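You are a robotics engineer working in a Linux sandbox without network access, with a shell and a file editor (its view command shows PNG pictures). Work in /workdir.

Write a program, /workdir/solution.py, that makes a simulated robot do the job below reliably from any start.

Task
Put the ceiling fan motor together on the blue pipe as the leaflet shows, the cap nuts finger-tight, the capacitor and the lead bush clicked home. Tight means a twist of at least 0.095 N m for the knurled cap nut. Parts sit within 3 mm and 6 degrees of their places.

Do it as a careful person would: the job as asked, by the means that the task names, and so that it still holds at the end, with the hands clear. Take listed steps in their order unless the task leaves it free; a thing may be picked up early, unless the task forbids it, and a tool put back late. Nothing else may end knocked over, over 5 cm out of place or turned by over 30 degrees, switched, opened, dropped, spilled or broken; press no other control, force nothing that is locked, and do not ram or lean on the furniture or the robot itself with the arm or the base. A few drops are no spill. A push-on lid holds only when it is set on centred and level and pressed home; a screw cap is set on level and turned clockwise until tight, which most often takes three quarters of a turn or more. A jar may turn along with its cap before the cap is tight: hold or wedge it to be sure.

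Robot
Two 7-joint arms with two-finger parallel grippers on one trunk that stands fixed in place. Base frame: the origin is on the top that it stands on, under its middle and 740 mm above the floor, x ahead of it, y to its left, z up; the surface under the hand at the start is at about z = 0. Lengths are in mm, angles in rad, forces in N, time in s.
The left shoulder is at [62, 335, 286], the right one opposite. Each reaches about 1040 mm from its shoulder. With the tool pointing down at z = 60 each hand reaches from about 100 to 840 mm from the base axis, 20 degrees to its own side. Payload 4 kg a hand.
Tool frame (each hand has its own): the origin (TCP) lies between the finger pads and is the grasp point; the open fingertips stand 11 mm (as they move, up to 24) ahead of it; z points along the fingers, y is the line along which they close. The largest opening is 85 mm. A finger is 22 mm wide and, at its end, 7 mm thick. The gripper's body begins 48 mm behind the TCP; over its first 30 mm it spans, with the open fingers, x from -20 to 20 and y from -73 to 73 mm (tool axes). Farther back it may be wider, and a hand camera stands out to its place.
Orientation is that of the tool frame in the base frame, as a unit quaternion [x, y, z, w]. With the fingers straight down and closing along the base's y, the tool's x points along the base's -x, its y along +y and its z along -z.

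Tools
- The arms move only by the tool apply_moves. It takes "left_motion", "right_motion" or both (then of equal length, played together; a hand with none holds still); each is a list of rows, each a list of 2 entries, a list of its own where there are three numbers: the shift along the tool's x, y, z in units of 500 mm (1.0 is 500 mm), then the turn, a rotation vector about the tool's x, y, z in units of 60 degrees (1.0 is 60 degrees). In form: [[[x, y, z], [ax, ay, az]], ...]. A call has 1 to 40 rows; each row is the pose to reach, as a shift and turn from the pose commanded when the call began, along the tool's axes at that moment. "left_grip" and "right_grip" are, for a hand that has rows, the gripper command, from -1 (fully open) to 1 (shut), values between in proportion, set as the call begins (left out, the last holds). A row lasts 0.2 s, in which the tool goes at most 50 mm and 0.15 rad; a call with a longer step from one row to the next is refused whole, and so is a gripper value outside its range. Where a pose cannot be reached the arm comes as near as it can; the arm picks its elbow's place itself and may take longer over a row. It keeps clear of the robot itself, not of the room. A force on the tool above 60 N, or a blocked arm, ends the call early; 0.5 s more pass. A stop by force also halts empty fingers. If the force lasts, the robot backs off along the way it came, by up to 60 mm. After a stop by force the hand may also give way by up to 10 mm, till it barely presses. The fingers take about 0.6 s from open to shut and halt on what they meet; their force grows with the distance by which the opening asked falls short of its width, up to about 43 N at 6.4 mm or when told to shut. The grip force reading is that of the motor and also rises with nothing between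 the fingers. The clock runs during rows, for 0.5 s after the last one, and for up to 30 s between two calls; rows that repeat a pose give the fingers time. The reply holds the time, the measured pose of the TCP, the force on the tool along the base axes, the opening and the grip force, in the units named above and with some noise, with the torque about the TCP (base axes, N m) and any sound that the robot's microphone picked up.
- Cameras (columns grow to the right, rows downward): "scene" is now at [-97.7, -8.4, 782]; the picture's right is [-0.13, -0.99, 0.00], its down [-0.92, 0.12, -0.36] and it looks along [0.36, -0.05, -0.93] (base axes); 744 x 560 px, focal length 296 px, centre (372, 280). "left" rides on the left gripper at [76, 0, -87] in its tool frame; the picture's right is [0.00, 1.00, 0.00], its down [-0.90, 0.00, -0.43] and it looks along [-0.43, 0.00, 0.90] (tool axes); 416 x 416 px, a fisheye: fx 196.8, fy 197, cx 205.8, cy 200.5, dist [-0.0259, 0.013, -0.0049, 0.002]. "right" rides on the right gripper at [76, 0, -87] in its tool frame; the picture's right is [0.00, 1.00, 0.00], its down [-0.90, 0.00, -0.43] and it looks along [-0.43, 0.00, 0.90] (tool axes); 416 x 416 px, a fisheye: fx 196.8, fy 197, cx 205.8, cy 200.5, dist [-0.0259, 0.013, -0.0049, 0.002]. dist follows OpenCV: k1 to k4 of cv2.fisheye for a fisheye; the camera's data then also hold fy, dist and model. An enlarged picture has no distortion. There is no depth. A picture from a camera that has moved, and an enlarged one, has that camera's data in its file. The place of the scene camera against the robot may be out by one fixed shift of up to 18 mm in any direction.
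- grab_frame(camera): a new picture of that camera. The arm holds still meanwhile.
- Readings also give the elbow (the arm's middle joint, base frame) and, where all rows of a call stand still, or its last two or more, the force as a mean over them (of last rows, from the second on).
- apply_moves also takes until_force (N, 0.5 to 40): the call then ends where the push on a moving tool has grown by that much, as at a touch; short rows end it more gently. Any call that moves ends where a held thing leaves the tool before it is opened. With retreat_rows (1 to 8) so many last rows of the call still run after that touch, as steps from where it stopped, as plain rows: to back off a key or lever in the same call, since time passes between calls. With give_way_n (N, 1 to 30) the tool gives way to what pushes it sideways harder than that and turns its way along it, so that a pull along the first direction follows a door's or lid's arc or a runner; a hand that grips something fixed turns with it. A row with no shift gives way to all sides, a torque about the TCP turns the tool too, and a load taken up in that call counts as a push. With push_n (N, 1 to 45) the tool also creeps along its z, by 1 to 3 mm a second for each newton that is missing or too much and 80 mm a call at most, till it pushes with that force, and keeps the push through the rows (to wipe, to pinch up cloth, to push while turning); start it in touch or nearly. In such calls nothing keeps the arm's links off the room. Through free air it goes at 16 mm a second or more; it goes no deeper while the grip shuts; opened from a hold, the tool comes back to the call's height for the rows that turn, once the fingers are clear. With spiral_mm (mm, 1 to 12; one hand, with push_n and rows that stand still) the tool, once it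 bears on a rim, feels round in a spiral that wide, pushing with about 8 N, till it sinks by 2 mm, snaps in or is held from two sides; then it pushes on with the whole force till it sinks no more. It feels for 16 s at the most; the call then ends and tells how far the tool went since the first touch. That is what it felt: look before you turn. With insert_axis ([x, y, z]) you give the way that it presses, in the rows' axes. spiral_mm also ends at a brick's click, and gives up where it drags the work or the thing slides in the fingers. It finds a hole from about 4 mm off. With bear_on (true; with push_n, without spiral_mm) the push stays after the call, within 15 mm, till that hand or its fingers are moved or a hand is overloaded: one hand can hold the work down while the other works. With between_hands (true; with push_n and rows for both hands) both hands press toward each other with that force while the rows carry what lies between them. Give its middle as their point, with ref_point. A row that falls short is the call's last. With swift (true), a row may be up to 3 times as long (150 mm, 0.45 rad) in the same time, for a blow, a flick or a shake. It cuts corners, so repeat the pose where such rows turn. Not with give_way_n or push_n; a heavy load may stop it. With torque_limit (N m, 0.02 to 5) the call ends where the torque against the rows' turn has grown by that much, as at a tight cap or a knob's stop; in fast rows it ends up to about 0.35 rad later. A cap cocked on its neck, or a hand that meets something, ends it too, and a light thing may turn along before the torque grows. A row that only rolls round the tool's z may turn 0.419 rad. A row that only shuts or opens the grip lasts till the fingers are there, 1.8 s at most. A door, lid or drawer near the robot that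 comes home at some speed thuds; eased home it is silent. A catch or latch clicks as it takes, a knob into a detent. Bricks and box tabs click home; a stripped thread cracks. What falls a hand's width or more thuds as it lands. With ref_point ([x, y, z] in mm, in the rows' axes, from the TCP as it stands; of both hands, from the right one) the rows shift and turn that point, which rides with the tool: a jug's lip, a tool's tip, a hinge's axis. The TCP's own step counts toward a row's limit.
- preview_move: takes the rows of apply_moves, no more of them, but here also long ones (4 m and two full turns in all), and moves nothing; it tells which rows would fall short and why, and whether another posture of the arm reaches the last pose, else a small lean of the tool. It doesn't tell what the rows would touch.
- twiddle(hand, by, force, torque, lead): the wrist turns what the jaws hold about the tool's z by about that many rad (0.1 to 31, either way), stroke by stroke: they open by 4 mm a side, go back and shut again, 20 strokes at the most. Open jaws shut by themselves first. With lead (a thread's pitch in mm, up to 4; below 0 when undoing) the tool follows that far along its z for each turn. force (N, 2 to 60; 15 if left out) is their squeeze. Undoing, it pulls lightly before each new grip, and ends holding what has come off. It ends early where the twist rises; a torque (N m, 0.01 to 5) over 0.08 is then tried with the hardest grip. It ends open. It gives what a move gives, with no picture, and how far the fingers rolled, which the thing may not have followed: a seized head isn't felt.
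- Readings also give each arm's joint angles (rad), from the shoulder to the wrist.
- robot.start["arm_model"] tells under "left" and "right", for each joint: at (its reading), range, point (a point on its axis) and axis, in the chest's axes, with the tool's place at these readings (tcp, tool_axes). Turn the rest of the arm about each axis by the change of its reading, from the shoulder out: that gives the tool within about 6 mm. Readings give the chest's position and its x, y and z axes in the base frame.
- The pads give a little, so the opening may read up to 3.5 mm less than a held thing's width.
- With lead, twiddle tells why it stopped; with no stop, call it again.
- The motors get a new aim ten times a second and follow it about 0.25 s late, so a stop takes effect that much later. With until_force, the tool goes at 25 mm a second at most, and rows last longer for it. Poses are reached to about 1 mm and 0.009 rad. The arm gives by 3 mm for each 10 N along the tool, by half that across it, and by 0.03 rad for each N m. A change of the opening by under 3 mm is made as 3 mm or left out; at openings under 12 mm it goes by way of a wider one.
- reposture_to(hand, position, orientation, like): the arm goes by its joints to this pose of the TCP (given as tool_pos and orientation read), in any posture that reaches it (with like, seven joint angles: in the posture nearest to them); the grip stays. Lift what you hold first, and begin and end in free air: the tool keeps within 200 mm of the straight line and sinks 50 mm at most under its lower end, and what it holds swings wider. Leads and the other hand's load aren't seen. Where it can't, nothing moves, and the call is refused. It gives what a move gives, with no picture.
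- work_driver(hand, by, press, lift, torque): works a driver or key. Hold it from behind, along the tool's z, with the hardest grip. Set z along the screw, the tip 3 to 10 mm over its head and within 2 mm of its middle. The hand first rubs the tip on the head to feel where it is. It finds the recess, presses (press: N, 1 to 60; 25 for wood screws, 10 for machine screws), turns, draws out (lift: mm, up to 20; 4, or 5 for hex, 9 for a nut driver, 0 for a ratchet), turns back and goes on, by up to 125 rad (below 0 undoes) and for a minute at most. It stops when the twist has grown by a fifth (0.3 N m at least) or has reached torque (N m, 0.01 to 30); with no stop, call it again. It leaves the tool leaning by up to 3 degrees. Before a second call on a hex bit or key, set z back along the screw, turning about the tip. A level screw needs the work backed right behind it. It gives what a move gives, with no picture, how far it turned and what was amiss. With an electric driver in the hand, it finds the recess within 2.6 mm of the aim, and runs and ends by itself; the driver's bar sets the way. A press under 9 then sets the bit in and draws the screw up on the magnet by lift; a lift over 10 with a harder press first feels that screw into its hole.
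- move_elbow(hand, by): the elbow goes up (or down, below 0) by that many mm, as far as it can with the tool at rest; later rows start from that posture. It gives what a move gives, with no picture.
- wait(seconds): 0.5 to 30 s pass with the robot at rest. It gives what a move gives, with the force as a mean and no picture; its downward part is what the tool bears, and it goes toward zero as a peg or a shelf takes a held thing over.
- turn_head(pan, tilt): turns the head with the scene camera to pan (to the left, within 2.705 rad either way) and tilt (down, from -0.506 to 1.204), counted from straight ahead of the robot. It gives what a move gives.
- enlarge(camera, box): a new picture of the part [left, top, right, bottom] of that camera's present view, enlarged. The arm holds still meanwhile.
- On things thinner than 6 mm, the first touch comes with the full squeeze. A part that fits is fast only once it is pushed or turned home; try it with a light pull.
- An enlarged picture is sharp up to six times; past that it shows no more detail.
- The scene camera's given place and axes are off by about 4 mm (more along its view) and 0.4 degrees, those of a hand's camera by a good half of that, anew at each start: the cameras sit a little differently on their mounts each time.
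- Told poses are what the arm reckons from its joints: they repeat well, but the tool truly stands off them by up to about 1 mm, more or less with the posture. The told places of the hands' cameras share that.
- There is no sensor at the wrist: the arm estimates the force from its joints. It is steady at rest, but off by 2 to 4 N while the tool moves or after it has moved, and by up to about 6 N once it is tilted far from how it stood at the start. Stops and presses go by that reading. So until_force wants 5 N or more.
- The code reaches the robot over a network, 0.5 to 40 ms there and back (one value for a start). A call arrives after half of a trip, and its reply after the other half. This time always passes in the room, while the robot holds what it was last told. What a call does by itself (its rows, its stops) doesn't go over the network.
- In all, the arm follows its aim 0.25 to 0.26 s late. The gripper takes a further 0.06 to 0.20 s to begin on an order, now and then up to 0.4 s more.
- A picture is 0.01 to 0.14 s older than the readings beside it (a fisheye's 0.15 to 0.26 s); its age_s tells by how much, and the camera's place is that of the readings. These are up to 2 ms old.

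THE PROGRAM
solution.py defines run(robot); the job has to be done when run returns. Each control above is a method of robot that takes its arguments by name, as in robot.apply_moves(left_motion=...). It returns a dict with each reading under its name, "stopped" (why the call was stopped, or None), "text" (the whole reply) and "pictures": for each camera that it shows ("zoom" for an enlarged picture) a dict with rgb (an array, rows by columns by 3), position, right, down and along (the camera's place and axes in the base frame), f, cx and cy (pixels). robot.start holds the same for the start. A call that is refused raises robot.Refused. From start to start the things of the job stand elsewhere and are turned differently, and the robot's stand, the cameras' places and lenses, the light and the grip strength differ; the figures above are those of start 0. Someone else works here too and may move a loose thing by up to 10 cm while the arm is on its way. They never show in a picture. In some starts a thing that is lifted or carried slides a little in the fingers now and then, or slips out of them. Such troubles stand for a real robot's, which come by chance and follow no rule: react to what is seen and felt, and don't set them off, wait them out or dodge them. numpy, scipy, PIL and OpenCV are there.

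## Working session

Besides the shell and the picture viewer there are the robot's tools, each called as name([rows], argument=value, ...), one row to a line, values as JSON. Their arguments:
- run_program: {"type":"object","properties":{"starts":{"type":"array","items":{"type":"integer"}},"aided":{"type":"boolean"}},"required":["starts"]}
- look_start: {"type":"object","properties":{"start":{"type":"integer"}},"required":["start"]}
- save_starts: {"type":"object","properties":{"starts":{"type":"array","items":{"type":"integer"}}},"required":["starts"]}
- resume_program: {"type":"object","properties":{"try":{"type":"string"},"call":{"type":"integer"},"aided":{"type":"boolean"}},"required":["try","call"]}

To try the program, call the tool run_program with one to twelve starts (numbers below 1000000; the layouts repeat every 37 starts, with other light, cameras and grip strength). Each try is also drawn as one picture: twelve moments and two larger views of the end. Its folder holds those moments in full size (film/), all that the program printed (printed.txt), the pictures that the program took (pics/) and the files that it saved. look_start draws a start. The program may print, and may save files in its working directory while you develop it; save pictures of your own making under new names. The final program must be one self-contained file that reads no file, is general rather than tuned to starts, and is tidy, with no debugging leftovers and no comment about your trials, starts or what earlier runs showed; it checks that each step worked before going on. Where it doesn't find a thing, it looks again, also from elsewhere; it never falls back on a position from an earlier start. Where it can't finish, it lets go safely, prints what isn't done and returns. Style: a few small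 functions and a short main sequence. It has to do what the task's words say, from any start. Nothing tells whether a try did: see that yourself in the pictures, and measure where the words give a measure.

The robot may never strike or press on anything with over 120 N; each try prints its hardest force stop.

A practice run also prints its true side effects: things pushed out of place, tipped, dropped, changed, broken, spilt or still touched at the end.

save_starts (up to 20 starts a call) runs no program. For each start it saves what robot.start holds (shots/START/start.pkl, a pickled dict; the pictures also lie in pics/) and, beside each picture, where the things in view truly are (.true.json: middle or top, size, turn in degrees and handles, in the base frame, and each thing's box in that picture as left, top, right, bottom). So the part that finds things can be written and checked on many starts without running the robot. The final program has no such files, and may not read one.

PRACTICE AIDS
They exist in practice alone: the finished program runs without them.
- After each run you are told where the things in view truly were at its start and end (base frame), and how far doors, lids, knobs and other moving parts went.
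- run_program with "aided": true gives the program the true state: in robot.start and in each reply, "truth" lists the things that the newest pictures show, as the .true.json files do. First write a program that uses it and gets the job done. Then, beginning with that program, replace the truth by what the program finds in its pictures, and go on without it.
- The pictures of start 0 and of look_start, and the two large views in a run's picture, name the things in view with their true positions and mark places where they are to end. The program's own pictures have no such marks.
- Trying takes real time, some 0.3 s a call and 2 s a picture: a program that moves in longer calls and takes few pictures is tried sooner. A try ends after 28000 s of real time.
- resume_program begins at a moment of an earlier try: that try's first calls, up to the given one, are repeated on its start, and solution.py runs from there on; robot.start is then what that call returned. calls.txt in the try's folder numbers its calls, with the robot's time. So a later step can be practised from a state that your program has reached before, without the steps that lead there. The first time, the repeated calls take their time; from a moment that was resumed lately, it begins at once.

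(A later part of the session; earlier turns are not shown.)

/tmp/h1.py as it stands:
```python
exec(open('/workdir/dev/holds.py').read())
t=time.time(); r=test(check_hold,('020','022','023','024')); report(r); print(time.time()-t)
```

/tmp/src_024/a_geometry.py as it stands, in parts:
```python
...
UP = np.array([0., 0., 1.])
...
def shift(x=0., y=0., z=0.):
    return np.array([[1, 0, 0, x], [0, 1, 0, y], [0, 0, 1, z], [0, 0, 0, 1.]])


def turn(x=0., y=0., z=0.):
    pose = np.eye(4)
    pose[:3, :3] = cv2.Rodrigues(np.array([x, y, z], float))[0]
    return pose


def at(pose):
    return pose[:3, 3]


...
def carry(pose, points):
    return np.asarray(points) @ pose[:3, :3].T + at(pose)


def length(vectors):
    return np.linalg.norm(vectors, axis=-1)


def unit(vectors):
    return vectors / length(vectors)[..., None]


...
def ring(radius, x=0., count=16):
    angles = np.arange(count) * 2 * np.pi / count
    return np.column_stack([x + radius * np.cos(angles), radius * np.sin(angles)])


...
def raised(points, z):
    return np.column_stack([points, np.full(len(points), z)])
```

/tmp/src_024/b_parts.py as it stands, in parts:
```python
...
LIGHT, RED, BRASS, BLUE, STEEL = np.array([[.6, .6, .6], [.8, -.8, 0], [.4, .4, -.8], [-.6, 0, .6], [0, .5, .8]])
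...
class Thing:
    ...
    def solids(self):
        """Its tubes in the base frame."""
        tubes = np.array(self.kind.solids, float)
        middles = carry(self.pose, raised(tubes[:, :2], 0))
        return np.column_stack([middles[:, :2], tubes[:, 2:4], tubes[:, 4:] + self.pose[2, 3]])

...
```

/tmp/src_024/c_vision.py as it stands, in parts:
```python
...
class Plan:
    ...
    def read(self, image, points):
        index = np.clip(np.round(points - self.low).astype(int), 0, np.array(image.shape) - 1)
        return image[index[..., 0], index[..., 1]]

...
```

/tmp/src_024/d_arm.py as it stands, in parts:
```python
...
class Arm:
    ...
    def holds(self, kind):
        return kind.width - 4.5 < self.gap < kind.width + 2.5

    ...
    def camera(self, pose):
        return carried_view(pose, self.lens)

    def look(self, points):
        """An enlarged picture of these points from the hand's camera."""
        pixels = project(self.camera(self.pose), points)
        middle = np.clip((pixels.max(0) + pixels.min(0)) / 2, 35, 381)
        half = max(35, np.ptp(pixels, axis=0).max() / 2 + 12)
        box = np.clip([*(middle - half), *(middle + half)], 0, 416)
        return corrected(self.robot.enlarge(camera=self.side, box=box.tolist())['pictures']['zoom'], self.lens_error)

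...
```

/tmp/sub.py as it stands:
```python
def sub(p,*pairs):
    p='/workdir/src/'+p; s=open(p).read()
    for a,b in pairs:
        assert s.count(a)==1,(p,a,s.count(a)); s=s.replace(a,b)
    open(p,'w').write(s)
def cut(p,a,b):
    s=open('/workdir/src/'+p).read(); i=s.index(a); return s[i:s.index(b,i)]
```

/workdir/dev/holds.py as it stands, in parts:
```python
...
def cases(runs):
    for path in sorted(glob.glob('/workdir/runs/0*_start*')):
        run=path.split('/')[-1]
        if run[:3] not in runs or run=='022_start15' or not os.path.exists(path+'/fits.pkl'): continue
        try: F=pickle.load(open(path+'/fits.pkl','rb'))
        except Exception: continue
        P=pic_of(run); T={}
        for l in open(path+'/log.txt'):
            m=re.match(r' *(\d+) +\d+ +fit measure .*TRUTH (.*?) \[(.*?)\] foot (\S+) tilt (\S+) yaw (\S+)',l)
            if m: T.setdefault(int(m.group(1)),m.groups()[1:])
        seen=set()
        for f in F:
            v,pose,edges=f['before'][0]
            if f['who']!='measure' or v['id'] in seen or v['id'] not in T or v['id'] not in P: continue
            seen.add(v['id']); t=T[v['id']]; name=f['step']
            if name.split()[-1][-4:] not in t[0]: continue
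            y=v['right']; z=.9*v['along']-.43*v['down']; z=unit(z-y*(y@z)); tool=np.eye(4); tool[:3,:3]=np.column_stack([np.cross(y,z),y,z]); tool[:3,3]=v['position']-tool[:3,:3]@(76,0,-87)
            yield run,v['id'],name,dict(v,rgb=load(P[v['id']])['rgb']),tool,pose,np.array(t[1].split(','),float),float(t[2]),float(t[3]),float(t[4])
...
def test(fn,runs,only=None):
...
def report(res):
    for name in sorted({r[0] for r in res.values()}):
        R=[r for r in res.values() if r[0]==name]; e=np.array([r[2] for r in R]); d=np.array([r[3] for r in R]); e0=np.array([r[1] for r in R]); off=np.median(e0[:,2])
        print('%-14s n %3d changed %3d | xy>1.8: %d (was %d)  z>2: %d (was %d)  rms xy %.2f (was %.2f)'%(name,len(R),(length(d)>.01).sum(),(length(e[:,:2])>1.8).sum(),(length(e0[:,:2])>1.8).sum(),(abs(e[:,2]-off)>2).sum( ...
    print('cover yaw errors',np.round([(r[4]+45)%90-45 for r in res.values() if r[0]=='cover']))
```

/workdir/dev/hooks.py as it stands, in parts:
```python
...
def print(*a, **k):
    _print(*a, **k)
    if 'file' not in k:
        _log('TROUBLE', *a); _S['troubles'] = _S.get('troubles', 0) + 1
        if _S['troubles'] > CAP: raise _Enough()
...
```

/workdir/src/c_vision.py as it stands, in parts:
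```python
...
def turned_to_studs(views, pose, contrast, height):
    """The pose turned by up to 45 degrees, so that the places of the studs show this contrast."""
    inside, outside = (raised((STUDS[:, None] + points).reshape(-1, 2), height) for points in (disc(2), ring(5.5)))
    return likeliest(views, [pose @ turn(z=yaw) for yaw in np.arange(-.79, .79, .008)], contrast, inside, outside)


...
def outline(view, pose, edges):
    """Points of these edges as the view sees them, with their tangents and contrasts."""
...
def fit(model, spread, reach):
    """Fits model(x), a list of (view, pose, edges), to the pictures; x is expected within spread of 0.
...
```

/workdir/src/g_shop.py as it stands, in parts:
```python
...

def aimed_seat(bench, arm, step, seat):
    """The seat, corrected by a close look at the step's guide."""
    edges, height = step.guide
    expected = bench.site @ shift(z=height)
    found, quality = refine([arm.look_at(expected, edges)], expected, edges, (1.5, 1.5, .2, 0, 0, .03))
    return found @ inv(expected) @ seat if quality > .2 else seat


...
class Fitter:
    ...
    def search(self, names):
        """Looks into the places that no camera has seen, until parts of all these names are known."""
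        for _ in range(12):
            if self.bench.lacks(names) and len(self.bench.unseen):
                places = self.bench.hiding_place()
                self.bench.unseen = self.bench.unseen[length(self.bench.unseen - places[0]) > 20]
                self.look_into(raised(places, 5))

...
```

```bash
cd /workdir && cat > /tmp/h2.py <<'E'
exec(open('/workdir/dev/holds.py').read())
def make(XS,TH,YAW):
  def check_hold(arm):
    load, kind = arm.load, arm.load.kind
    sunk = [shift(*arm.pose[2, :3] * -depth) @ load.pose for depth in np.arange(0, min(25, kind.height - kind.grip), 3)]
    view = arm.look(None)
    pivot, rim = shift(*carry(load.pose, (kind.grip + 5) * UP)), raised(ring(kind.solids[0][3]), 0)
    sight = unit(at(pivot) - carry(inv(arm.pose), view['position']))
    def measure(pose, spread=(.7, .2, .3, .005, .015, .02), reach=2.5):
        def slid(x):
            return pivot @ shift(*x[:3]) @ turn(*x[3:5]) @ inv(pivot) @ pose @ turn(z=x[5])
        x, quality = fit(lambda x: [(view, arm.pose @ slid(x), kind.edges)], spread, reach)
        return quality, length(np.cross(carry(slid(x), rim) - carry(load.pose, rim), sight)).max(), slid(x)
    quality, moved, pose = measure(load.pose)
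    if quality < .6 or moved > 1.5:
        if load.name == 'cover' and YAW:
            sunk = [inv(arm.pose) @ turned_to_studs([view], arm.pose @ p, -RED, 2) for p in sunk]
        others = [measure(load.pose, (XS, .3, 4, .005, .08, .08), 6), *map(measure, sunk[1:])]
        quality, moved, pose = max((quality + .1 * (moved < 1.5), moved, pose), *others, key=lambda result: result[0])
    if quality > .25 and moved > TH:
        load.pose = pose
  return check_hold
for a in (4,.8,0),(1.2,.8,1),(1.2,1.2,1):
    print(a); r=test(make(*a),('020','022','023','024')); report(r)
for k,v in r.items():
    if (length(v[2][:2])>1.8 or abs(v[2][2])>2.2) and v[0]!='clip': print(k,v)
E
OMP_NUM_THREADS=1 python3 /tmp/h2.py | sed 's/array//g'
```

```text
(4, 0.8, 0)
black bearing  n  31 changed   6 | xy>1.8: 2 (was 2)  z>2: 0 (was 0)  rms xy 0.94 (was 0.94)
blue bearing   n  29 changed   7 | xy>1.8: 0 (was 0)  z>2: 0 (was 0)  rms xy 0.81 (was 0.79)
bush           n  21 changed   1 | xy>1.8: 0 (was 1)  z>2: 0 (was 0)  rms xy 0.77 (was 0.85)
capacitor      n  23 changed   0 | xy>1.8: 0 (was 0)  z>2: 0 (was 0)  rms xy 1.00 (was 1.00)
clip           n  29 changed  18 | xy>1.8: 6 (was 11)  z>2: 1 (was 0)  rms xy 1.62 (was 1.83)
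cover          n  33 changed  21 | xy>1.8: 0 (was 0)  z>2: 4 (was 10)  rms xy 0.74 (was 0.74)
housing        n   7 changed   0 | xy>1.8: 0 (was 0)  z>2: 0 (was 0)  rms xy 1.00 (was 1.00)
nut            n 111 changed  14 | xy>1.8: 12 (was 10)  z>2: 7 (was 9)  rms xy 1.22 (was 1.17)
spacer         n  28 changed   7 | xy>1.8: 0 (was 1)  z>2: 0 (was 0)  rms xy 0.98 (was 1.04)
stator         n  36 changed  25 | xy>1.8: 3 (was 1)  z>2: 2 (was 3)  rms xy 0.93 (was 0.90)
washer         n 125 changed  44 | xy>1.8: 6 (was 3)  z>2: 1 (was 3)  rms xy 1.02 (was 0.93)
cover yaw errors [-1. -1. -0.  0.  7. -0.  0. -0.  0. -0. -0. -0. -0.  0.  0.  0. -0. -0.  0.  0. -0. -0.  0. -1.  0.  0.  0. -0.  8.  7.  8.  0. -0.]
(1.2, 0.8, 1)
black bearing  n  31 changed   6 | xy>1.8: 2 (was 2)  z>2: 0 (was 0)  rms xy 0.94 (was 0.94)
blue bearing   n  29 changed   7 | xy>1.8: 0 (was 0)  z>2: 0 (was 0)  rms xy 0.81 (was 0.79)
bush           n  21 changed   1 | xy>1.8: 0 (was 1)  z>2: 0 (was 0)  rms xy 0.77 (was 0.85)
capacitor      n  23 changed   0 | xy>1.8: 0 (was 0)  z>2: 0 (was 0)  rms xy 1.00 (was 1.00)
clip           n  29 changed  17 | xy>1.8: 6 (was 11)  z>2: 0 (was 0)  rms xy 1.58 (was 1.83)
cover          n  33 changed  25 | xy>1.8: 0 (was 0)  z>2: 0 (was 10)  rms xy 0.71 (was 0.74)
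housing        n   7 changed   0 | xy>1.8: 0 (was 0)  z>2: 0 (was 0)  rms xy 1.00 (was 1.00)
nut            n 111 changed  18 | xy>1.8: 12 (was 10)  z>2: 7 (was 9)  rms xy 1.21 (was 1.17)
spacer         n  28 changed   6 | xy>1.8: 0 (was 1)  z>2: 0 (was 0)  rms xy 0.98 (was 1.04)
stator         n  36 changed  25 | xy>1.8: 3 (was 1)  z>2: 2 (was 3)  rms xy 0.92 (was 0.90)
washer         n 125 changed  44 | xy>1.8: 3 (was 3)  z>2: 1 (was 3)  rms xy 0.99 (was 0.93)
cover yaw errors [-1. -1. -0.  0. -0. -0.  0. -0.  0. -0. -0. -0. -0.  1.  0.  0. -0. -0.  0.  0. -0. -0.  0. -1.  0.  0.  0. -0.  0. -0. -0.  0. -0.]
(1.2, 1.2, 1)
black bearing  n  31 changed   0 | xy>1.8: 2 (was 2)  z>2: 0 (was 0)  rms xy 0.94 (was 0.94)
blue bearing   n  29 changed   1 | xy>1.8: 0 (was 0)  z>2: 0 (was 0)  rms xy 0.81 (was 0.79)
bush           n  21 changed   0 | xy>1.8: 1 (was 1)  z>2: 0 (was 0)  rms xy 0.85 (was 0.85)
capacitor      n  23 changed   0 | xy>1.8: 0 (was 0)  z>2: 0 (was 0)  rms xy 1.00 (was 1.00)
clip           n  29 changed   7 | xy>1.8: 8 (was 11)  z>2: 0 (was 0)  rms xy 1.70 (was 1.83)
cover          n  33 changed  18 | xy>1.8: 0 (was 0)  z>2: 0 (was 10)  rms xy 0.70 (was 0.74)
housing        n   7 changed   0 | xy>1.8: 0 (was 0)  z>2: 0 (was 0)  rms xy 1.00 (was 1.00)
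nut            n 111 changed   8 | xy>1.8: 11 (was 10)  z>2: 7 (was 9)  rms xy 1.19 (was 1.17)
spacer         n  28 changed   0 | xy>1.8: 1 (was 1)  z>2: 0 (was 0)  rms xy 1.04 (was 1.04)
stator         n  36 changed  16 | xy>1.8: 3 (was 1)  z>2: 2 (was 3)  rms xy 0.92 (was 0.90)
washer         n 125 changed  11 | xy>1.8: 3 (was 3)  z>2: 1 (was 3)  rms xy 0.93 (was 0.93)
cover yaw errors [-1. -1. -0.  0. -0. -0.  1. -0.  1. -0. -0. -0. -0.  1.  0.  0. -0.  0.  0.  0. -0.  0.  0. -1.  0.  0.  0. -0.  0. -0. -0.  0. -0.]
('020_start5', 535) ('nut', ([-0.98,  1.18,  5.3 ]), ([-1.71,  1.69, -0.62]), ([-0.76,  0.52, -5.92]), np.float64(-51.590053829909365))
('020_start5', 571) ('nut', ([-0.31,  0.27, -2.5 ]), ([-1.45,  1.47, -2.29]), ([-1.15,  1.21,  0.21]), np.float64(81.91532682820936))
('020_start5', 576) ('nut', ([-1.21,  1.75, -6.53]), ([ -1.42,   2.02, -15.5 ]), ([-0.21,  0.29, -8.97]), np.float64(82.8089120784397))
('020_start5', 637) ('nut', ([-2.49,  0.31, -3.46]), ([-2.49,  0.31, -3.46]), ([0., 0., 0.]), np.float64(112.80816656516555))
('020_start5', 642) ('nut', ([-2.51, -0.38, -4.07]), ([-2.51, -0.38, -4.07]), ([0., 0., 0.]), np.float64(112.84702855161706))
('020_start5', 651) ('nut', ([ 3.3 ,  0.51, -5.3 ]), ([ 3.3 ,  0.51, -5.3 ]), ([0., 0., 0.]), np.float64(112.63313074149991))
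('020_start5', 656) ('nut', ([ 3.31,  0.37, -5.49]), ([ 3.31,  0.37, -5.49]), ([0., 0., 0.]), np.float64(112.43763570114888))
('020_start5', 722) ('nut', ([0.06, 0.57, 0.4 ]), ([0.2 , 0.27, 3.11]), ([ 0.13, -0.29,  2.71]), np.float64(42.74563594918635))
('020_start5', 727) ('nut', ([-0.65,  0.58, -2.71]), ([-0.65,  0.58, -2.71]), ([ 0.,  0., -0.]), np.float64(45.63992522885678))
('020_start6', 359) ('nut', ([0.7 , 1.82, 0.1 ]), ([0.7 , 1.82, 0.1 ]), ([ 0., -0., -0.]), np.float64(-65.07713815677467))
('022_start11', 374) ('nut', ([-1.09, -1.71, -1.7 ]), ([-1.09, -1.71, -1.7 ]), ([ 0.,  0., -0.]), np.float64(158.95065422485646))
('022_start19', 230) ('washer', ([ 1.62, -1.61,  0.49]), ([ 1.62, -1.61,  0.49]), ([ 0.,  0., -0.]), np.float64(-178.97750507742802))
('022_start3', 394) ('nut', ([-1.97,  0.12,  0.2 ]), ([-1.97,  0.12,  0.2 ]), ([-0., -0.,  0.]), np.float64(177.41582306064316))
('022_start41', 72) ('black bearing', ([ 2.31, -1.12, -0.3 ]), ([ 2.31, -1.12, -0.3 ]), ([-0.,  0.,  0.]), np.float64(97.71769905264789))
('022_start41', 99) ('stator', ([ 1.85, -0.18, -0.58]), ([ 1.85, -0.18, -0.58]), ([-0., -0.,  0.]), np.float64(112.84258206121952))
('022_start41', 125) ('spacer', ([ 2.44, -0.37, -0.1 ]), ([ 2.44, -0.37, -0.1 ]), ([ 0., -0.,  0.]), np.float64(35.17696241756181))
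('022_start45', 223) ('stator', ([0.3 , 0.35, 4.58]), ([ 1.95, -0.64,  4.13]), ([ 0.52, -0.23, -0.42]), np.float64(130.3660655741061))
('022_start45', 462) ('nut', ([-1.76,  1.89, -0.3 ]), ([-1.76,  1.89, -0.3 ]), ([0., 0., 0.]), np.float64(-213.7727770042212))
('023_start11', 664) ('washer', ([-1.99, -1.57,  1.6 ]), ([-1.99, -1.57,  1.6 ]), ([-0., -0.,  0.]), np.float64(111.80350807222351))
('023_start18', 238) ('washer', ([-0.51,  0.59, -2.76]), ([-0.51,  0.59, -2.76]), ([ 0.,  0., -0.]), np.float64(-186.21385460334898))
('024_start20', 69) ('black bearing', ([1.81, 0.43, 0.1 ]), ([1.81, 0.43, 0.1 ]), ([ 0., -0., -0.]), np.float64(26.71189854285205))
('024_start20', 277) ('washer', ([ 1.83, -0.01, -0.69]), ([ 1.83, -0.01, -0.69]), ([ 0.,  0., -0.]), np.float64(179.66771060373247))
('024_start22', 284) ('stator', ([ 1.12, -0.11, -1.46]), ([ 1.35,  1.23, -0.72]), ([0.09, 1.35, 0.75]), np.float64(-297.13554376527105))
('024_start25', 546) ('bush', ([-0.23,  1.81, -0.5 ]), ([-0.23,  1.81, -0.5 ]), ([0., 0., 0.]), np.float64(-43.06301977954025))
```

```bash
cd /workdir && python3 - <<'E'
exec(open('/tmp/sub.py').read())
old=cut('g_shop.py','def check_hold(arm):','def aimed_seat')
new='''def check_hold(arm):
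    """Looks how the load sits in the fingers, since it may have slid; only what shows across the line of sight counts."""
    kind, held = arm.load.kind, arm.pose @ arm.load.pose
    sunk = [shift(z=-depth) @ held for depth in np.arange(0, min(25, kind.height - kind.grip), 3)]
    view = arm.look(np.vstack([outline(arm.camera(arm.pose), pose, kind.edges)[0] for pose in sunk]))
    pivot = shift(*carry(held, (kind.grip + 5) * UP) - at(arm.pose)) @ arm.pose
    points = np.vstack([outline(view, held, kind.edges)[0], at(held)])

    def measure(pose, spread=(.7, .2, .3, .005, .015, .02), reach=2.5):
        def slid(x):
            return pivot @ shift(*x[:3]) @ turn(*x[3:5]) @ inv(pivot) @ pose @ turn(z=x[5])

        x, quality = fit(lambda x: [(view, slid(x), kind.edges)], spread, reach)
        moved = np.cross(carry(slid(x) @ inv(held), points) - points, unit(points - view['position']))
        return quality, length(moved).max(), slid(x)

    quality, moved, pose = measure(held)
    if quality < .6 or moved > 1.5:
        sunk = [turned_to_studs([view], pose, -RED, 2) if arm.load.name == 'cover' else pose for pose in sunk[1:]]
        others = [measure(held, (1.2, .3, 4, .005, .08, .08), 6), *map(measure, sunk)]
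        quality, moved, pose = max((quality + .1 * (moved < 1.5), moved, pose), *others, key=lambda result: result[0])
    if quality > .25 and moved > .8:
        arm.load.pose = inv(arm.pose) @ pose


'''
sub('g_shop.py',(old,new))
E
cat >> /tmp/h1.py <<'E'
for k,v in r.items():
    if (length(v[2][:2])>1.8 or abs(v[2][2])>2.2) and v[0]!='clip' and length(v[3])>0.01: print(k,v)
E
OMP_NUM_THREADS=1 python3 /tmp/h1.py | sed 's/array//g'
```

```text
black bearing  n  31 changed   7 | xy>1.8: 2 (was 2)  z>2: 0 (was 0)  rms xy 0.95 (was 0.94)
blue bearing   n  29 changed   9 | xy>1.8: 1 (was 0)  z>2: 0 (was 0)  rms xy 0.86 (was 0.79)
bush           n  21 changed   3 | xy>1.8: 0 (was 1)  z>2: 0 (was 0)  rms xy 0.75 (was 0.85)
capacitor      n  23 changed   2 | xy>1.8: 0 (was 0)  z>2: 0 (was 0)  rms xy 1.01 (was 1.00)
clip           n  29 changed  20 | xy>1.8: 6 (was 11)  z>2: 0 (was 0)  rms xy 1.57 (was 1.83)
cover          n  33 changed  26 | xy>1.8: 0 (was 0)  z>2: 0 (was 10)  rms xy 0.73 (was 0.74)
housing        n   7 changed   0 | xy>1.8: 0 (was 0)  z>2: 0 (was 0)  rms xy 1.00 (was 1.00)
nut            n 111 changed  16 | xy>1.8: 11 (was 10)  z>2: 7 (was 9)  rms xy 1.19 (was 1.17)
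spacer         n  28 changed   8 | xy>1.8: 0 (was 1)  z>2: 0 (was 0)  rms xy 1.00 (was 1.04)
stator         n  36 changed  24 | xy>1.8: 1 (was 1)  z>2: 1 (was 3)  rms xy 0.86 (was 0.90)
washer         n 125 changed  41 | xy>1.8: 2 (was 3)  z>2: 1 (was 3)  rms xy 0.97 (was 0.93)
cover yaw errors [-1. -1. -0.  0. -0. -0.  0. -0.  0. -0. -0. -0. -0.  1.  0.  0. -0. -0.  0.  0. -0. -0.  0. -1.  0.  0.  0. -0.  0. -0. -0.  0. -0.]
37.52925252914429
('020_start5', 535) ('nut', ([-0.98,  1.18,  5.3 ]), ([-1.71,  1.69, -0.62]), ([-0.76,  0.52, -5.92]), np.float64(-51.59005385348527))
('020_start5', 576) ('nut', ([-1.21,  1.75, -6.53]), ([ -1.42,   2.02, -15.5 ]), ([-0.21,  0.29, -8.97]), np.float64(82.80891207228355))
('020_start5', 642) ('nut', ([-2.51, -0.38, -4.07]), ([-3.73, -0.76, -3.91]), ([-1.23, -0.38,  0.16]), np.float64(112.84685675680518))
('020_start5', 722) ('nut', ([0.06, 0.57, 0.4 ]), ([0.2 , 0.27, 3.11]), ([ 0.13, -0.29,  2.71]), np.float64(42.745635949237766))
('022_start41', 72) ('black bearing', ([ 2.31, -1.12, -0.3 ]), ([ 1.44, -1.27, -0.22]), ([-0.87, -0.14,  0.07]), np.float64(97.71768579091463))
('022_start42', 507) ('nut', ([-0.93, -0.18, -0.6 ]), ([-1.72, -1.  , -0.42]), ([-0.79, -0.81,  0.18]), np.float64(126.51156900102278))
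('024_start21', 290) ('blue bearing', ([-1.16, -0.92,  0.22]), ([-0.79, -1.65,  0.35]), ([ 0.38, -0.73,  0.13]), np.float64(-229.76056069951736))
('024_start22', 284) ('stator', ([ 1.12, -0.11, -1.46]), ([ 1.35,  1.23, -0.72]), ([0.09, 1.35, 0.75]), np.float64(-297.1355437653438))
```

```bash
cd /workdir && cat > /tmp/clip.py <<'E'
import re,glob,sys
for run in sorted(glob.glob('/workdir/runs/02[0-4]_start*')):
    try: L=open(run+'/log.txt').read().split('\n')
    except: continue
    out=[]; step=None; site=None
    for l in L:
        m=re.search(r' handle (.*)',l)
        if m: step=m.group(1)
        m=re.search(r'set_site .*yaw (\S+)\]',l)
        if m: site=float(m.group(1))
        m=re.search(r'fit (\w+) q (\S+) x (.*?) \[.*yaw (\S+)\] TRUTH (.*?) \[.*yaw (\S+)',l)
        if m and step in('clip','capacitor','bush') and 'clip' in m.group(5) and m.group(1)!='locate': out.append('%s:%s q%s %s/%s'%(step[:3],m.group(1)[:4],m.group(2),m.group(4),m.group(6)))
    if out: print(run[14:],site,' | '.join(out))
E
python3 /tmp/clip.py | cut -c1-330; grep -c . runs/024_start20/printed.txt; tail -5 runs/024_start20/printed.txt | cut -c1-300
```

```text
020_start1 -90.2 cli:meas q0.56 -89.2/-89.0 | cli:meas q0.51 -89.1/-89.0 | cli:meas q0.53 -89.1/-89.0 | cli:meas q0.18 -90.1/-89.0 | cli:meas q0.11 -90.0/-89.0 | cli:meas q0.17 -90.3/-89.0 | cli:is_s q0.43 -90.3/-90.0 | cap:aime q0.57 -89.9/-90.0
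020_start10 -89.7 cli:meas q0.69 -91.5/-92.0 | cli:is_s q0.55 -89.6/-90.0 | cap:aime q0.44 -89.3/-90.0
020_start12 -89.4 cli:meas q0.53 -89.7/-90.0 | cli:meas q0.59 -89.6/-90.0 | cli:meas q0.47 -89.9/-90.0 | cli:meas q0.11 -89.5/-90.0 | cli:meas q0.06 -89.4/-90.0 | cli:meas q0.07 -88.8/-90.0 | cli:is_s q0.43 -88.6/-88.0 | cap:aime q0.54 -89.0/-88.0
020_start6 -90.3 cli:meas q0.55 -89.8/-90.0 | cli:meas q0.55 -89.8/-90.0 | cli:meas q0.56 -90.2/-90.0 | cli:meas q0.11 -90.1/-90.0 | cli:meas q0.07 -90.3/-90.0 | cli:meas q0.04 -89.1/-90.0 | cli:is_s q0.47 -89.9/-89.0 | cap:aime q0.63 -89.8/-89.0
020_start7 -90.1 cli:meas q0.50 -92.6/-92.0 | cli:meas q0.59 -92.4/-92.0 | cli:meas q0.47 -92.9/-92.0 | cli:meas q0.12 -90.6/-92.0 | cli:meas q0.10 -89.4/-92.0 | cli:meas q0.09 -89.7/-92.0 | cli:is_s q0.48 -89.5/-89.0 | cap:aime q0.54 -89.6/-89.0
022_start11 -90.2 cli:meas q0.72 -90.4/-90.0 | cli:is_s q0.55 -89.6/-90.0 | cap:aime q0.46 -89.7/-90.0
022_start14 -90.1 cli:meas q0.64 -89.9/-90.0 | cli:is_s q0.61 -89.8/-90.0 | cap:aime q0.42 -89.8/-90.0
022_start18 -90.2 cli:meas q0.65 -87.7/-87.0 | cli:is_s q0.72 -90.3/-90.0 | cap:aime q0.42 -90.5/-90.0
022_start19 -89.9 cli:meas q0.58 -91.2/-91.0 | cli:meas q0.61 -91.5/-91.0 | cli:meas q0.49 -90.6/-91.0 | cli:meas q0.31 -90.2/-91.0 | cli:meas q0.17 -90.0/-91.0 | cli:meas q0.17 -91.5/-91.0 | cli:meas q0.66 -89.9/-90.0 | cli:is_s q0.52 -89.7/-89.0 | cli:is_s q0.09 -90.5/-89.0 | cli:is_s q0.40 -89.5/-89.0 | cap:aime q0.47 -88.9/-
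022_start3 -89.9 cli:meas q0.63 -94.0/-95.0 | cli:meas q0.64 -94.6/-95.0 | cli:meas q0.44 -89.8/-95.0 | cli:meas q0.29 -89.6/-95.0 | cli:meas q0.12 -89.9/-95.0 | cli:meas q0.13 -90.1/-95.0 | cli:is_s q0.55 -89.2/-89.0 | cap:aime q0.43 -89.0/-89.0
022_start42 -90.5 cli:meas q0.68 -91.7/-92.0 | cli:is_s q0.56 -90.6/-90.0 | cap:aime q0.46 -90.1/-90.0
022_start45 -89.7 cli:meas q0.43 -87.4/-87.0 | cli:meas q0.55 -86.9/-87.0 | cli:meas q0.44 -89.8/-87.0 | cli:meas q0.17 -89.5/-87.0 | cli:meas q0.09 -89.8/-87.0 | cli:meas q0.11 -90.6/-87.0 | cli:meas q0.26 -89.9/-90.0 | cli:meas q0.14 -90.4/-90.0 | cli:meas q0.56 -91.6/-92.0 | cli:meas q0.49 -91.6/-92.0 | cli:meas q0.52 -91.1/-
023_start11 -90.0 cli:meas q0.23 -90.3/-86.0 | cli:meas q0.62 -85.4/-86.0 | cli:meas q0.22 -90.0/-86.0 | cli:meas q0.11 -90.0/-86.0 | cli:meas q0.08 -90.0/-86.0 | cli:meas q0.09 -90.0/-86.0 | cli:is_s q0.59 -91.5/-92.0 | cap:aime q0.47 -91.5/-92.0
023_start18 -90.1 cli:meas q0.56 -90.4/-90.0 | cli:meas q0.58 -90.6/-90.0 | cli:meas q0.39 -89.8/-90.0 | cli:meas q0.29 -89.9/-90.0 | cli:meas q0.27 -89.8/-90.0 | cli:meas q0.21 -90.2/-90.0 | cli:is_s q0.64 -90.9/-91.0 | cap:aime q0.65 -90.9/-91.0
024_start20 -90.5 cli:meas q0.52 -87.7/-86.0 | cli:meas q0.31 -86.2/-86.0 | cli:meas q0.46 -89.7/-86.0 | cli:meas q0.30 -90.1/-86.0 | cli:meas q0.09 -91.1/-86.0 | cli:meas q0.08 -90.8/-86.0 | cli:is_s q0.67 -92.0/-92.0 | cap:aime q0.58 -92.1/-92.0
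024_start21 180.0 cli:meas q0.39 -179.3/-175.0 | cli:meas q0.53 -175.4/-175.0 | cli:meas q0.46 -179.8/-175.0 | cli:meas q0.28 -178.5/-175.0 | cli:meas q0.12 -179.4/-175.0 | cli:meas q0.15 -179.8/-175.0 | cli:is_s q0.59 -179.9/-180.0 | cap:aime q0.56 179.9/-180.0
024_start23 -90.1 cli:meas q0.64 -90.7/-91.0 | cli:meas q0.64 -90.6/-91.0 | cli:meas q0.58 -91.0/-91.0 | cli:meas q0.08 -90.1/-91.0 | cli:meas q0.07 -90.7/-91.0 | cli:meas q0.11 -89.2/-91.0 | cli:is_s q0.56 -89.2/-89.0 | cap:aime q0.46 -89.0/-89.0
024_start24 -90.1 cli:meas q0.43 -88.9/-90.0 | cli:meas q0.54 -89.4/-90.0 | cli:meas q0.22 -90.3/-90.0 | cli:meas q0.12 -91.8/-90.0 | cli:meas q0.11 -91.0/-90.0 | cli:meas q0.16 -90.3/-90.0 | cli:is_s q0.74 -90.9/-91.0 | cap:aime q0.49 -90.7/-91.0
024_start25 -90.1 cli:meas q0.46 -93.6/-93.0 | cli:meas q0.59 -93.0/-93.0 | cli:meas q0.24 -90.2/-93.0 | cli:meas q0.14 -89.9/-93.0 | cli:meas q0.15 -90.2/-93.0 | cli:meas q0.12 -89.5/-93.0 | cli:is_s q0.72 -89.6/-89.0 | cap:aime q0.49 -89.7/-89.0
024_start27 -89.9 cli:meas q0.44 -90.0/-91.0 | cli:meas q0.51 -90.8/-91.0 | cli:meas q0.47 -90.4/-91.0 | cli:meas q0.14 -89.8/-91.0 | cli:meas q0.11 -89.3/-91.0 | cli:meas q0.05 -89.3/-91.0 | cli:meas q0.16 -90.4/-92.0 | cli:meas q0.18 -91.5/-92.0 | cli:meas q0.21 -90.0/-92.0 | cli:meas q0.13 -89.9/-92.0 | cli:meas q0.11 -90.1/-
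024_start31 -90.5 cli:meas q0.67 -88.9/-89.0 | cli:is_s q0.57 -90.3/-90.0 | cap:aime q0.54 -89.8/-90.0
0
```

```bash
cd /workdir && for s in 20 21 23 24 25 27 31; do echo "== $s"; n=$(grep -E ' put \w+ capacitor' runs/024_start$s/log.txt | tail -1 | awk '{print $1}'); /tmp/L 024_start$s $((n+4)) $((n+14)) 200 | grep -v -E 'repos|handle|look_into'; done
```

```text
== 20
466 fit aimed_seat q 0.58 x -0.97 0.46 0.06 -0.027 [385.4 -4.0 111.1 | tilt 0.0 yaw -92.1] TRUTH pacitor clip [384.0, -23.0, 119.0] foot 110.0 tilt 2 yaw -92.0
467 . apply r  [384.4 -35.3 237.7] F [ 0.   0.6 -0.6] gap 26.7  
468 . apply r  [384.8 -34.9 217. ] F [ 1.7  0.9 -0.5] gap 26.7  
469 . apply r {'until_force': 7.0} [384.2 -36.3 169.2] F [2.2 0.4 1.2] gap 26.7 stopped in row 26 (right hand): the force on the tool changed by as much as was asked; the commanded pose now lies on th
470 . apply r {'until_force': 12} [384.7 -36.  167.3] F [1.  0.9 0.9] gap 26.7 stopped in row 8 (right hand): the force on the tool changed by as much as was asked; the commanded pose now lies on the 
471 . apply r {'until_force': 20} [384.8 -35.9 164.4] F [ 0.8 -1.3  1.7] gap 26.7 stopped in row 16 (right hand): the force on the tool changed by as much as was asked; the commanded pose now lies on 
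472 . apply r {'right_grip': 0.08} [384.6 -34.6 163. ] F [0.9 0.2 0.6] gap 39.6  
473 . apply r  [383.6 -34.8 213.3] F [ 1.3 -0.3 -1.8] gap 39.6  
473 confirm right capacitor 
474 fit is_seated q 1.00 x -1.05 0.28 0.06 [384.1 -35.9 114.1 | tilt 0.0 yaw 57.9] TRUTH ng capacitor [383.0, -36.0, 139.0] foot 115.0 tilt 0 yaw -151.0
474 seated capacitor True 2.3 TRUE [383.0, -36.0, 139.0] foot 115.0 tilt 0 
476 . apply r {'right_grip': -1.0} [225.1  40.8 215.2] F [ 2.7  0.8 -0.4] gap 84.8  
== 21
667 fit aimed_seat q 0.56 x 1.70 -0.09 0.07 -0.002 [445.9 -36.3 111.1 | tilt 0.0 yaw 179.9] TRUTH pacitor clip [428.0, -35.0, 119.0] foot 110.0 tilt 3 yaw -180.0
668 . apply r  [415.2 -36.6 238.2] F [0.7 0.  1.9] gap 26.7  
669 . apply r  [414.7 -36.  216.5] F [-0.6  0.1  1.4] gap 26.7  
670 . apply r {'until_force': 7.0} [414.5 -35.9 171.6] F [-0.6  0.4  2.1] gap 26.7 stopped in row 26 (right hand): the force on the tool changed by as much as was asked; the commanded pose now lies on
671 . apply r {'until_force': 12} [414.5 -35.5 168.5] F [-0.5 -0.2  3.2] gap 26.7 stopped in row 11 (right hand): the force on the tool changed by as much as was asked; the commanded pose now lies on 
672 . apply r {'until_force': 20} [414.4 -35.3 164.5] F [-0.8 -0.2  3.9] gap 26.7 stopped in row 16 (right hand): the force on the tool changed by as much as was asked; the commanded pose now lies on 
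673 . apply r {'right_grip': 0.08} [414.5 -35.3 163.2] F [-1.  -0.4  1.5] gap 39.3  
674 . apply r  [414.3 -35.7 214. ] F [0.  0.4 2. ] gap 39.6  
674 confirm right capacitor 
675 fit is_seated q 1.00 x -1.01 -0.20 0.58 [413.4 -35.8 114.6 | tilt 0.0 yaw -30.1] TRUTH ng capacitor [414.0, -35.0, 139.0] foot 114.0 tilt 2 yaw -168.0
675 seated capacitor True 1.2 TRUE [414.0, -35.0, 139.0] foot 114.0 tilt 2 
677 . apply r {'right_grip': -1.0} [ 370.9 -167.2  215.1] F [0.5 1.  2.2] gap 85.2  
== 23
483 fit aimed_seat q 0.46 x 2.34 0.12 0.02 0.019 [387.7 -5.4 111.0 | tilt 0.0 yaw -89.0] TRUTH pacitor clip [388.0, -24.0, 119.0] foot 111.0 tilt 1 yaw -89.0
484 . apply l  [388.  -36.7 237. ] F [-0.4  2.1  0.7] gap 26.9  
485 . apply l  [388.3 -37.  216.5] F [0.7 1.7 1.5] gap 26.9  
486 . apply l {'until_force': 7.0} [388.8 -37.3 168.4] F [0.9 0.6 6.6] gap 26.9  
487 . apply l {'until_force': 12} [388.9 -37.4 163.9] F [0.1 1.2 3.7] gap 26.9 stopped in row 13 (left hand): the force on the tool changed by as much as was asked; the commanded pose now lies on the 
488 . apply l  [384.5 -37.1 163.9] F [1.4 1.8 3.6] gap 26.9  
489 . apply l {'left_grip': 0.08} [384.5 -37.  162.6] F [1.2 2.1 1.1] gap 39.8  
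490 . apply l  [384.5 -37.5 214. ] F [ 0.   1.  -0.3] gap 39.8  
490 confirm left capacitor 
491 fit is_seated q 1.00 x 0.31 0.58 0.99 [385.2 -36.5 115.0 | tilt 0.0 yaw 16.0] TRUTH ng capacitor [385.0, -36.0, 139.0] foot 115.0 tilt 1 yaw 70.0
491 seated capacitor True 1.5 TRUE [385.0, -36.0, 139.0] foot 115.0 tilt 1 
== 24
728 fit aimed_seat q 0.49 x 0.35 -1.31 0.01 -0.010 [386.1 -7.3 111.0 | tilt 0.0 yaw -90.7] TRUTH pacitor clip [385.0, -26.0, 120.0] foot 111.0 tilt 1 yaw -91.0
729 . apply r  [385.7 -38.7 238.6] F [-0.4 -0.6 -1.7] gap 26.7  
730 . apply r  [385.2 -39.2 216.7] F [-1.4 -1.7  0.5] gap 26.7  
731 . apply r {'until_force': 7.0} [386.8 -39.2 169.9] F [-2.4 -1.4  5.6] gap 26.7  
732 . apply r {'until_force': 12} [387.2 -38.8 165.1] F [-1.9  0.3  2.1] gap 26.7 stopped in row 14 (right hand): the force on the tool changed by as much as was asked; the commanded pose now lies on 
733 . apply r  [384.8 -38.6 165.2] F [-0.5 -0.7  2.8] gap 26.7  
734 . apply r {'right_grip': 0.08} [384.8 -38.8 164.4] F [-1.8 -0.8  0.6] gap 39.6  
735 . apply r  [384.9 -38.9 215. ] F [-0.8 -0.1 -0.1] gap 39.6  
735 confirm right capacitor 
736 fit is_seated q 1.00 x 0.45 -0.75 0.08 [385.5 -39.1 114.1 | tilt 0.0 yaw -45.7] TRUTH ng capacitor [385.0, -39.0, 139.0] foot 114.0 tilt 2 yaw 99.0
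736 seated capacitor True 1.2 TRUE [385.0, -39.0, 139.0] foot 114.0 tilt 2 
738 . apply r {'right_grip': -1.0} [480.  -12.8 214.8] F [-0.2  0.7 -1. ] gap 85.1  
== 25
500 fit aimed_seat q 0.49 x 0.47 -0.20 0.02 0.008 [384.6 -5.4 111.0 | tilt 0.0 yaw -89.7] TRUTH pacitor clip [385.0, -24.0, 120.0] foot 111.0 tilt 1 yaw -89.0
501 . apply r  [384.5 -36.6 237.2] F [2.2 2.4 1.1] gap 26.7  
502 . apply r  [384.7 -36.5 216.1] F [0.9 2.  1.5] gap 26.7  
503 . apply r {'until_force': 7.0} [385.8 -36.8 168.2] F [0.3 0.5 6.5] gap 26.7  
504 . apply r {'until_force': 12} [385.8 -36.6 164.1] F [1.8 1.5 4.2] gap 26.7 stopped in row 13 (right hand): the force on the tool changed by as much as was asked; the commanded pose now lies on the
505 . apply r  [383.1 -36.8 163.7] F [2.1 3.7 4.1] gap 26.7  
506 . apply r {'right_grip': 0.08} [382.7 -37.2 163.1] F [0.7 1.9 1.4] gap 39.7  
507 . apply r  [383.2 -36.8 213.4] F [1.2 2.3 1.6] gap 39.7  
507 confirm right capacitor 
508 fit is_seated q 1.00 x -1.02 0.12 0.66 [382.4 -36.8 114.7 | tilt 0.0 yaw -44.7] TRUTH ng capacitor [383.0, -37.0, 139.0] foot 115.0 tilt 1 yaw 92.0
508 seated capacitor True 1.1 TRUE [383.0, -37.0, 139.0] foot 115.0 tilt 1 
== 27
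768 fit aimed_seat q 0.40 x 0.31 1.43 0.02 -0.032 [336.2 146.3 111.0 | tilt 0.0 yaw -91.7] TRUTH pacitor clip [336.0, 127.0, 119.0] foot 110.0 tilt 3 yaw -92.0
769 . apply r  [335.9 114.5 237.8] F [ 0.2  2.  -1. ] gap 26.8  
770 . apply r  [334.6 114.1 216.9] F [0.  1.8 0.7] gap 26.8  
771 . apply r {'until_force': 7.0} [335.4 114.3 169.5] F [0.8 1.4 1.8] gap 26.8 stopped in row 26 (right hand): the force on the tool changed by as much as was asked; the commanded pose now lies on th
772 . apply r {'until_force': 12} [335.5 114.5 167.9] F [1.  1.2 1.2] gap 26.8 stopped in row 11 (right hand): the force on the tool changed by as much as was asked; the commanded pose now lies on the
773 . apply r {'until_force': 20} [335.5 115.1 164.7] F [0.  1.5 3.1] gap 26.8 stopped in row 16 (right hand): the force on the tool changed by as much as was asked; the commanded pose now lies on the
774 . apply r {'right_grip': 0.08} [334.4 115.  163.6] F [-0.4  2.2  0.7] gap 39.5  
775 . apply r  [334.  114.5 214.2] F [ 0.   2.3 -0.7] gap 39.5  
775 confirm right capacitor 
776 fit is_seated q 1.00 x -0.26 -1.06 -0.52 [335.1 114.3 113.5 | tilt 0.0 yaw -76.7] TRUTH ng capacitor [335.0, 114.0, 139.0] foot 114.0 tilt 2 yaw 101.0
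776 seated capacitor True 1.7 TRUE [335.0, 114.0, 139.0] foot 114.0 tilt 2 
778 . apply r {'right_grip': -1.0} [223.2 263.5 214.5] F [0.2 2.4 0.1] gap 85.3  
== 31
602 fit aimed_seat q 0.54 x 0.43 -1.28 0.05 0.012 [385.5 -57.7 111.1 | tilt 0.0 yaw -89.8] TRUTH pacitor clip [386.0, -76.0, 120.0] foot 111.0 tilt 1 yaw -90.0
603 . apply l  [385.5 -88.5 237.5] F [ 0.5 -0.9 -0.3] gap 26.8  
604 . apply l  [385.7 -90.4 217.2] F [1.1 0.6 1.7] gap 26.8  
605 . apply l {'until_force': 7.0} [386.2 -90.6 168.9] F [ 0.8 -1.2  5. ] gap 26.8  
606 . apply l {'until_force': 12} [386.8 -90.9 163.7] F [1.  0.6 4. ] gap 26.8 stopped in row 17 (left hand): the force on the tool changed by as much as was asked; the commanded pose now lies on the 
607 . apply l  [384.1 -90.4 163.7] F [ 1.5 -0.5  4.3] gap 26.8  
608 . apply l {'left_grip': 0.08} [383.  -89.1 161.7] F [ 2.8 -0.5  0.6] gap 39.6  
609 . apply l  [383.  -89.7 212.7] F [0.2 0.  0.6] gap 39.6  
609 confirm left capacitor 
610 fit is_seated q 1.00 x -0.36 0.47 0.23 [383.9 -89.8 114.3 | tilt 0.0 yaw -14.8] TRUTH ng capacitor [384.0, -89.0, 139.0] foot 115.0 tilt 1 yaw 99.0
610 seated capacitor True 1.6 TRUE [384.0, -89.0, 139.0] foot 115.0 tilt 1 
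612 . apply l {'left_grip': -1.0} [ 284.8 -253.4  214.9] F [1.3 0.3 0.9] gap 84.8  
```

```bash
cd /workdir && grep -E 'TROUBLE| sight | handle | put |set_down|REFUSED|previ.*short' runs/024_start22/log.txt | cut -c1-260 | sed 's/^ *\([0-9]*\) *[0-9]* */\1 /' | awk '$1>330' | head -70
```

```text
340 handle cover
344 sight left cover [363.1 363.2 0.0 | tilt 0.0 yaw 15.2] tool [363.1 363.2 34.8 | tilt 0.0 yaw 0.2]
354 put left cover [  1.    0.    0.  286.1]
365 handle washer
370 sight right washer [198.8 264.1 15.0 | tilt 0.0 yaw 101.8] tool [199.6 260.1 38.2 | tilt 9.7 yaw 101.8]
380 put right washer [ -0.7  -0.7   0.  339.3]
391 handle washer
394 sight right washer [190.3 303.2 15.0 | tilt 0.0 yaw 101.8] tool [191.3 298.5 39.0 | tilt 20.1 yaw 101.8]
404 put right washer [ -0.7  -0.7   0.  233. ]
415 handle washer
418 sight right washer [182.3 342.2 15.0 | tilt 0.0 yaw 102.0] tool [183.3 337.5 39.0 | tilt 20.1 yaw 102.0]
420 . previ  right hand would fall short: row 2 (row 2: the arm would meet the robot's body; short by 34.0 mm and 0.0 rad; no clear posture reaches the last pose f
420 TROUBLE washer: the arm cannot get there
427 sight right washer [182.1 342.3 15.0 | tilt 0.0 yaw 101.6] tool [183.0 337.6 39.0 | tilt 20.1 yaw -78.4]
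429 . previ  right hand would fall short: row 2 (row 2: the arm would meet the robot's body; short by 32.0 mm and 0.0 rad; no clear posture reaches the last pose f
429 TROUBLE washer: the arm cannot get there
440 sight left washer [181.4 341.5 15.0 | tilt 0.0 yaw 101.6] tool [183.6 330.6 37.7 | tilt 43.0 yaw -78.4]
451 TROUBLE washer: the fingers did not get it
457 REFUSED reposture_to it found no way there; nothing moved [ 13.6 255.  215. ] [ 2.   0.7 -0.   1.4  0.8  1.1 -1.9]
458 REFUSED reposture_to it found no way there; nothing moved [ 13.6 255.  215. ] [ 2.   0.7 -0.   1.4  0.8  1.1 -1.9]
458 REFUSED reposture_to it found no way there; nothing moved [ 13.6 255.  305. ] [ 2.   0.6 -0.   1.3  0.7  1.3 -1.7]
459 REFUSED reposture_to it found no way there; nothing moved [ 13.6 255.  305. ] [ 2.   0.6 -0.   1.3  0.7  1.3 -1.7]
459 TROUBLE washer: the arm finds no way there
468 sight right washer [180.7 351.8 15.0 | tilt 0.0 yaw 101.7] tool [182.1 345.1 39.0 | tilt 29.8 yaw 101.7]
471 . previ  right hand would fall short: row 2 (row 2: the arm would meet the robot's body; short by 25.0 mm and 0.0 rad; no clear posture reaches the last pose f
471 TROUBLE washer: the arm cannot get there
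475 REFUSED reposture_to it found no way there; nothing moved [ 14.1 255.4 215. ] [ 2.   0.7 -0.   1.4  0.8  1.1 -1.9]
475 REFUSED reposture_to it found no way there; nothing moved [ 14.1 255.4 215. ] [ 2.   0.7 -0.   1.4  0.8  1.1 -1.9]
476 REFUSED reposture_to it found no way there; nothing moved [ 14.1 255.4 215. ] [ 2.   0.7 -0.   1.4  0.8  1.1 -1.9]
478 REFUSED reposture_to it found no way there; nothing moved [ 14.1 255.4 305. ] [ 2.   0.6 -0.   1.3  0.7  1.3 -1.7]
478 TROUBLE washer: the arm finds no way there
489 sight left washer [180.4 350.8 15.0 | tilt 0.0 yaw 101.5] tool [182.6 339.9 37.7 | tilt 43.0 yaw -78.5]
499 put left washer [  0.9  -0.5   0.  232.5]
516 handle washer
527 sight right washer [174.8 382.0 15.0 | tilt 0.0 yaw 101.7] tool [177.1 371.1 37.7 | tilt 43.0 yaw 101.7]
529 . previ  right hand would fall short: row 2 (row 2: the arm would meet the robot's body; short by 41.0 mm and 0.0 rad; no clear posture reaches the last pose f
529 TROUBLE washer: the arm cannot get there
536 sight right washer [174.9 382.0 15.0 | tilt 0.0 yaw 101.6] tool [177.1 371.1 37.7 | tilt 43.0 yaw -78.4]
539 . previ  right hand would fall short: row 2 (row 2: the arm would meet the robot's body; short by 44.0 mm and 0.0 rad; no clear posture reaches the last pose f
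539 TROUBLE washer: the arm cannot get there
546 sight right washer [174.8 381.8 15.0 | tilt 0.0 yaw 101.6] tool [177.0 370.9 37.7 | tilt 43.0 yaw 101.6]
549 . previ  right hand would fall short: row 2 (row 2: the arm would meet the robot's body; short by 44.0 mm and 0.0 rad; no clear posture reaches the last pose f
549 TROUBLE washer: the arm cannot get there
558 sight right washer [175.0 381.9 15.0 | tilt 0.0 yaw 101.6] tool [177.2 371.0 37.7 | tilt 43.0 yaw -78.4]
560 . previ  right hand would fall short: row 2 (row 2: the arm would meet the robot's body; short by 44.0 mm and 0.0 rad; no clear posture reaches the last pose f
560 TROUBLE washer: the arm cannot get there
569 sight right washer [174.9 381.6 15.0 | tilt 0.0 yaw 101.8] tool [177.2 370.8 37.7 | tilt 43.0 yaw 101.8]
571 . previ  right hand would fall short: row 2 (row 2: the arm would meet the robot's body; short by 42.0 mm and 0.0 rad; no clear posture reaches the last pose f
571 TROUBLE washer: the arm cannot get there
581 handle washer
589 sight right washer [173.6 382.5 15.0 | tilt 0.0 yaw 101.5] tool [175.8 371.6 37.7 | tilt 43.0 yaw -78.5]
592 . previ  right hand would fall short: row 2 (row 2: the arm would meet the robot's body; short by 46.0 mm and 0.0 rad; no clear posture reaches the last pose f
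592 TROUBLE washer: the arm cannot get there
599 sight right washer [174.2 382.1 15.0 | tilt 0.0 yaw 101.6] tool [176.4 371.2 37.7 | tilt 43.0 yaw 101.6]
602 . previ  right hand would fall short: row 2 (row 2: the arm would meet the robot's body; short by 46.0 mm and 0.0 rad; no clear posture reaches the last pose f
602 TROUBLE washer: the arm cannot get there
611 sight right washer [174.1 382.4 15.0 | tilt 0.0 yaw 101.6] tool [176.4 371.5 37.7 | tilt 43.0 yaw 101.6]
613 . previ  right hand would fall short: row 2 (row 2: the arm would meet the robot's body; short by 45.0 mm and 0.0 rad; no clear posture reaches the last pose f
613 TROUBLE washer: the arm cannot get there
622 sight right washer [175.0 381.6 15.0 | tilt 0.0 yaw 101.7] tool [177.2 370.7 37.7 | tilt 43.0 yaw -78.3]
624 . previ  right hand would fall short: row 2 (row 2: the arm would meet the robot's body; short by 42.0 mm and 0.0 rad; no clear posture reaches the last pose f
624 TROUBLE washer: the arm cannot get there
631 sight right washer [174.6 382.2 15.0 | tilt 0.0 yaw 101.6] tool [176.8 371.3 37.7 | tilt 43.0 yaw -78.4]
634 . previ  right hand would fall short: row 2 (row 2: the arm would meet the robot's body; short by 46.0 mm and 0.0 rad; no clear posture reaches the last pose f
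634 TROUBLE washer: the arm cannot get there
636 handle washer
643 sight right washer [174.4 381.8 15.0 | tilt 0.0 yaw 101.7] tool [176.7 370.9 37.7 | tilt 43.0 yaw 101.7]
646 . previ  right hand would fall short: row 2 (row 2: the arm would meet the robot's body; short by 42.0 mm and 0.0 rad; no clear posture reaches the last pose f
646 TROUBLE washer: the arm cannot get there
655 sight right washer [175.1 381.7 15.0 | tilt 0.0 yaw 101.8] tool [177.4 370.8 37.7 | tilt 43.0 yaw -78.2]
```

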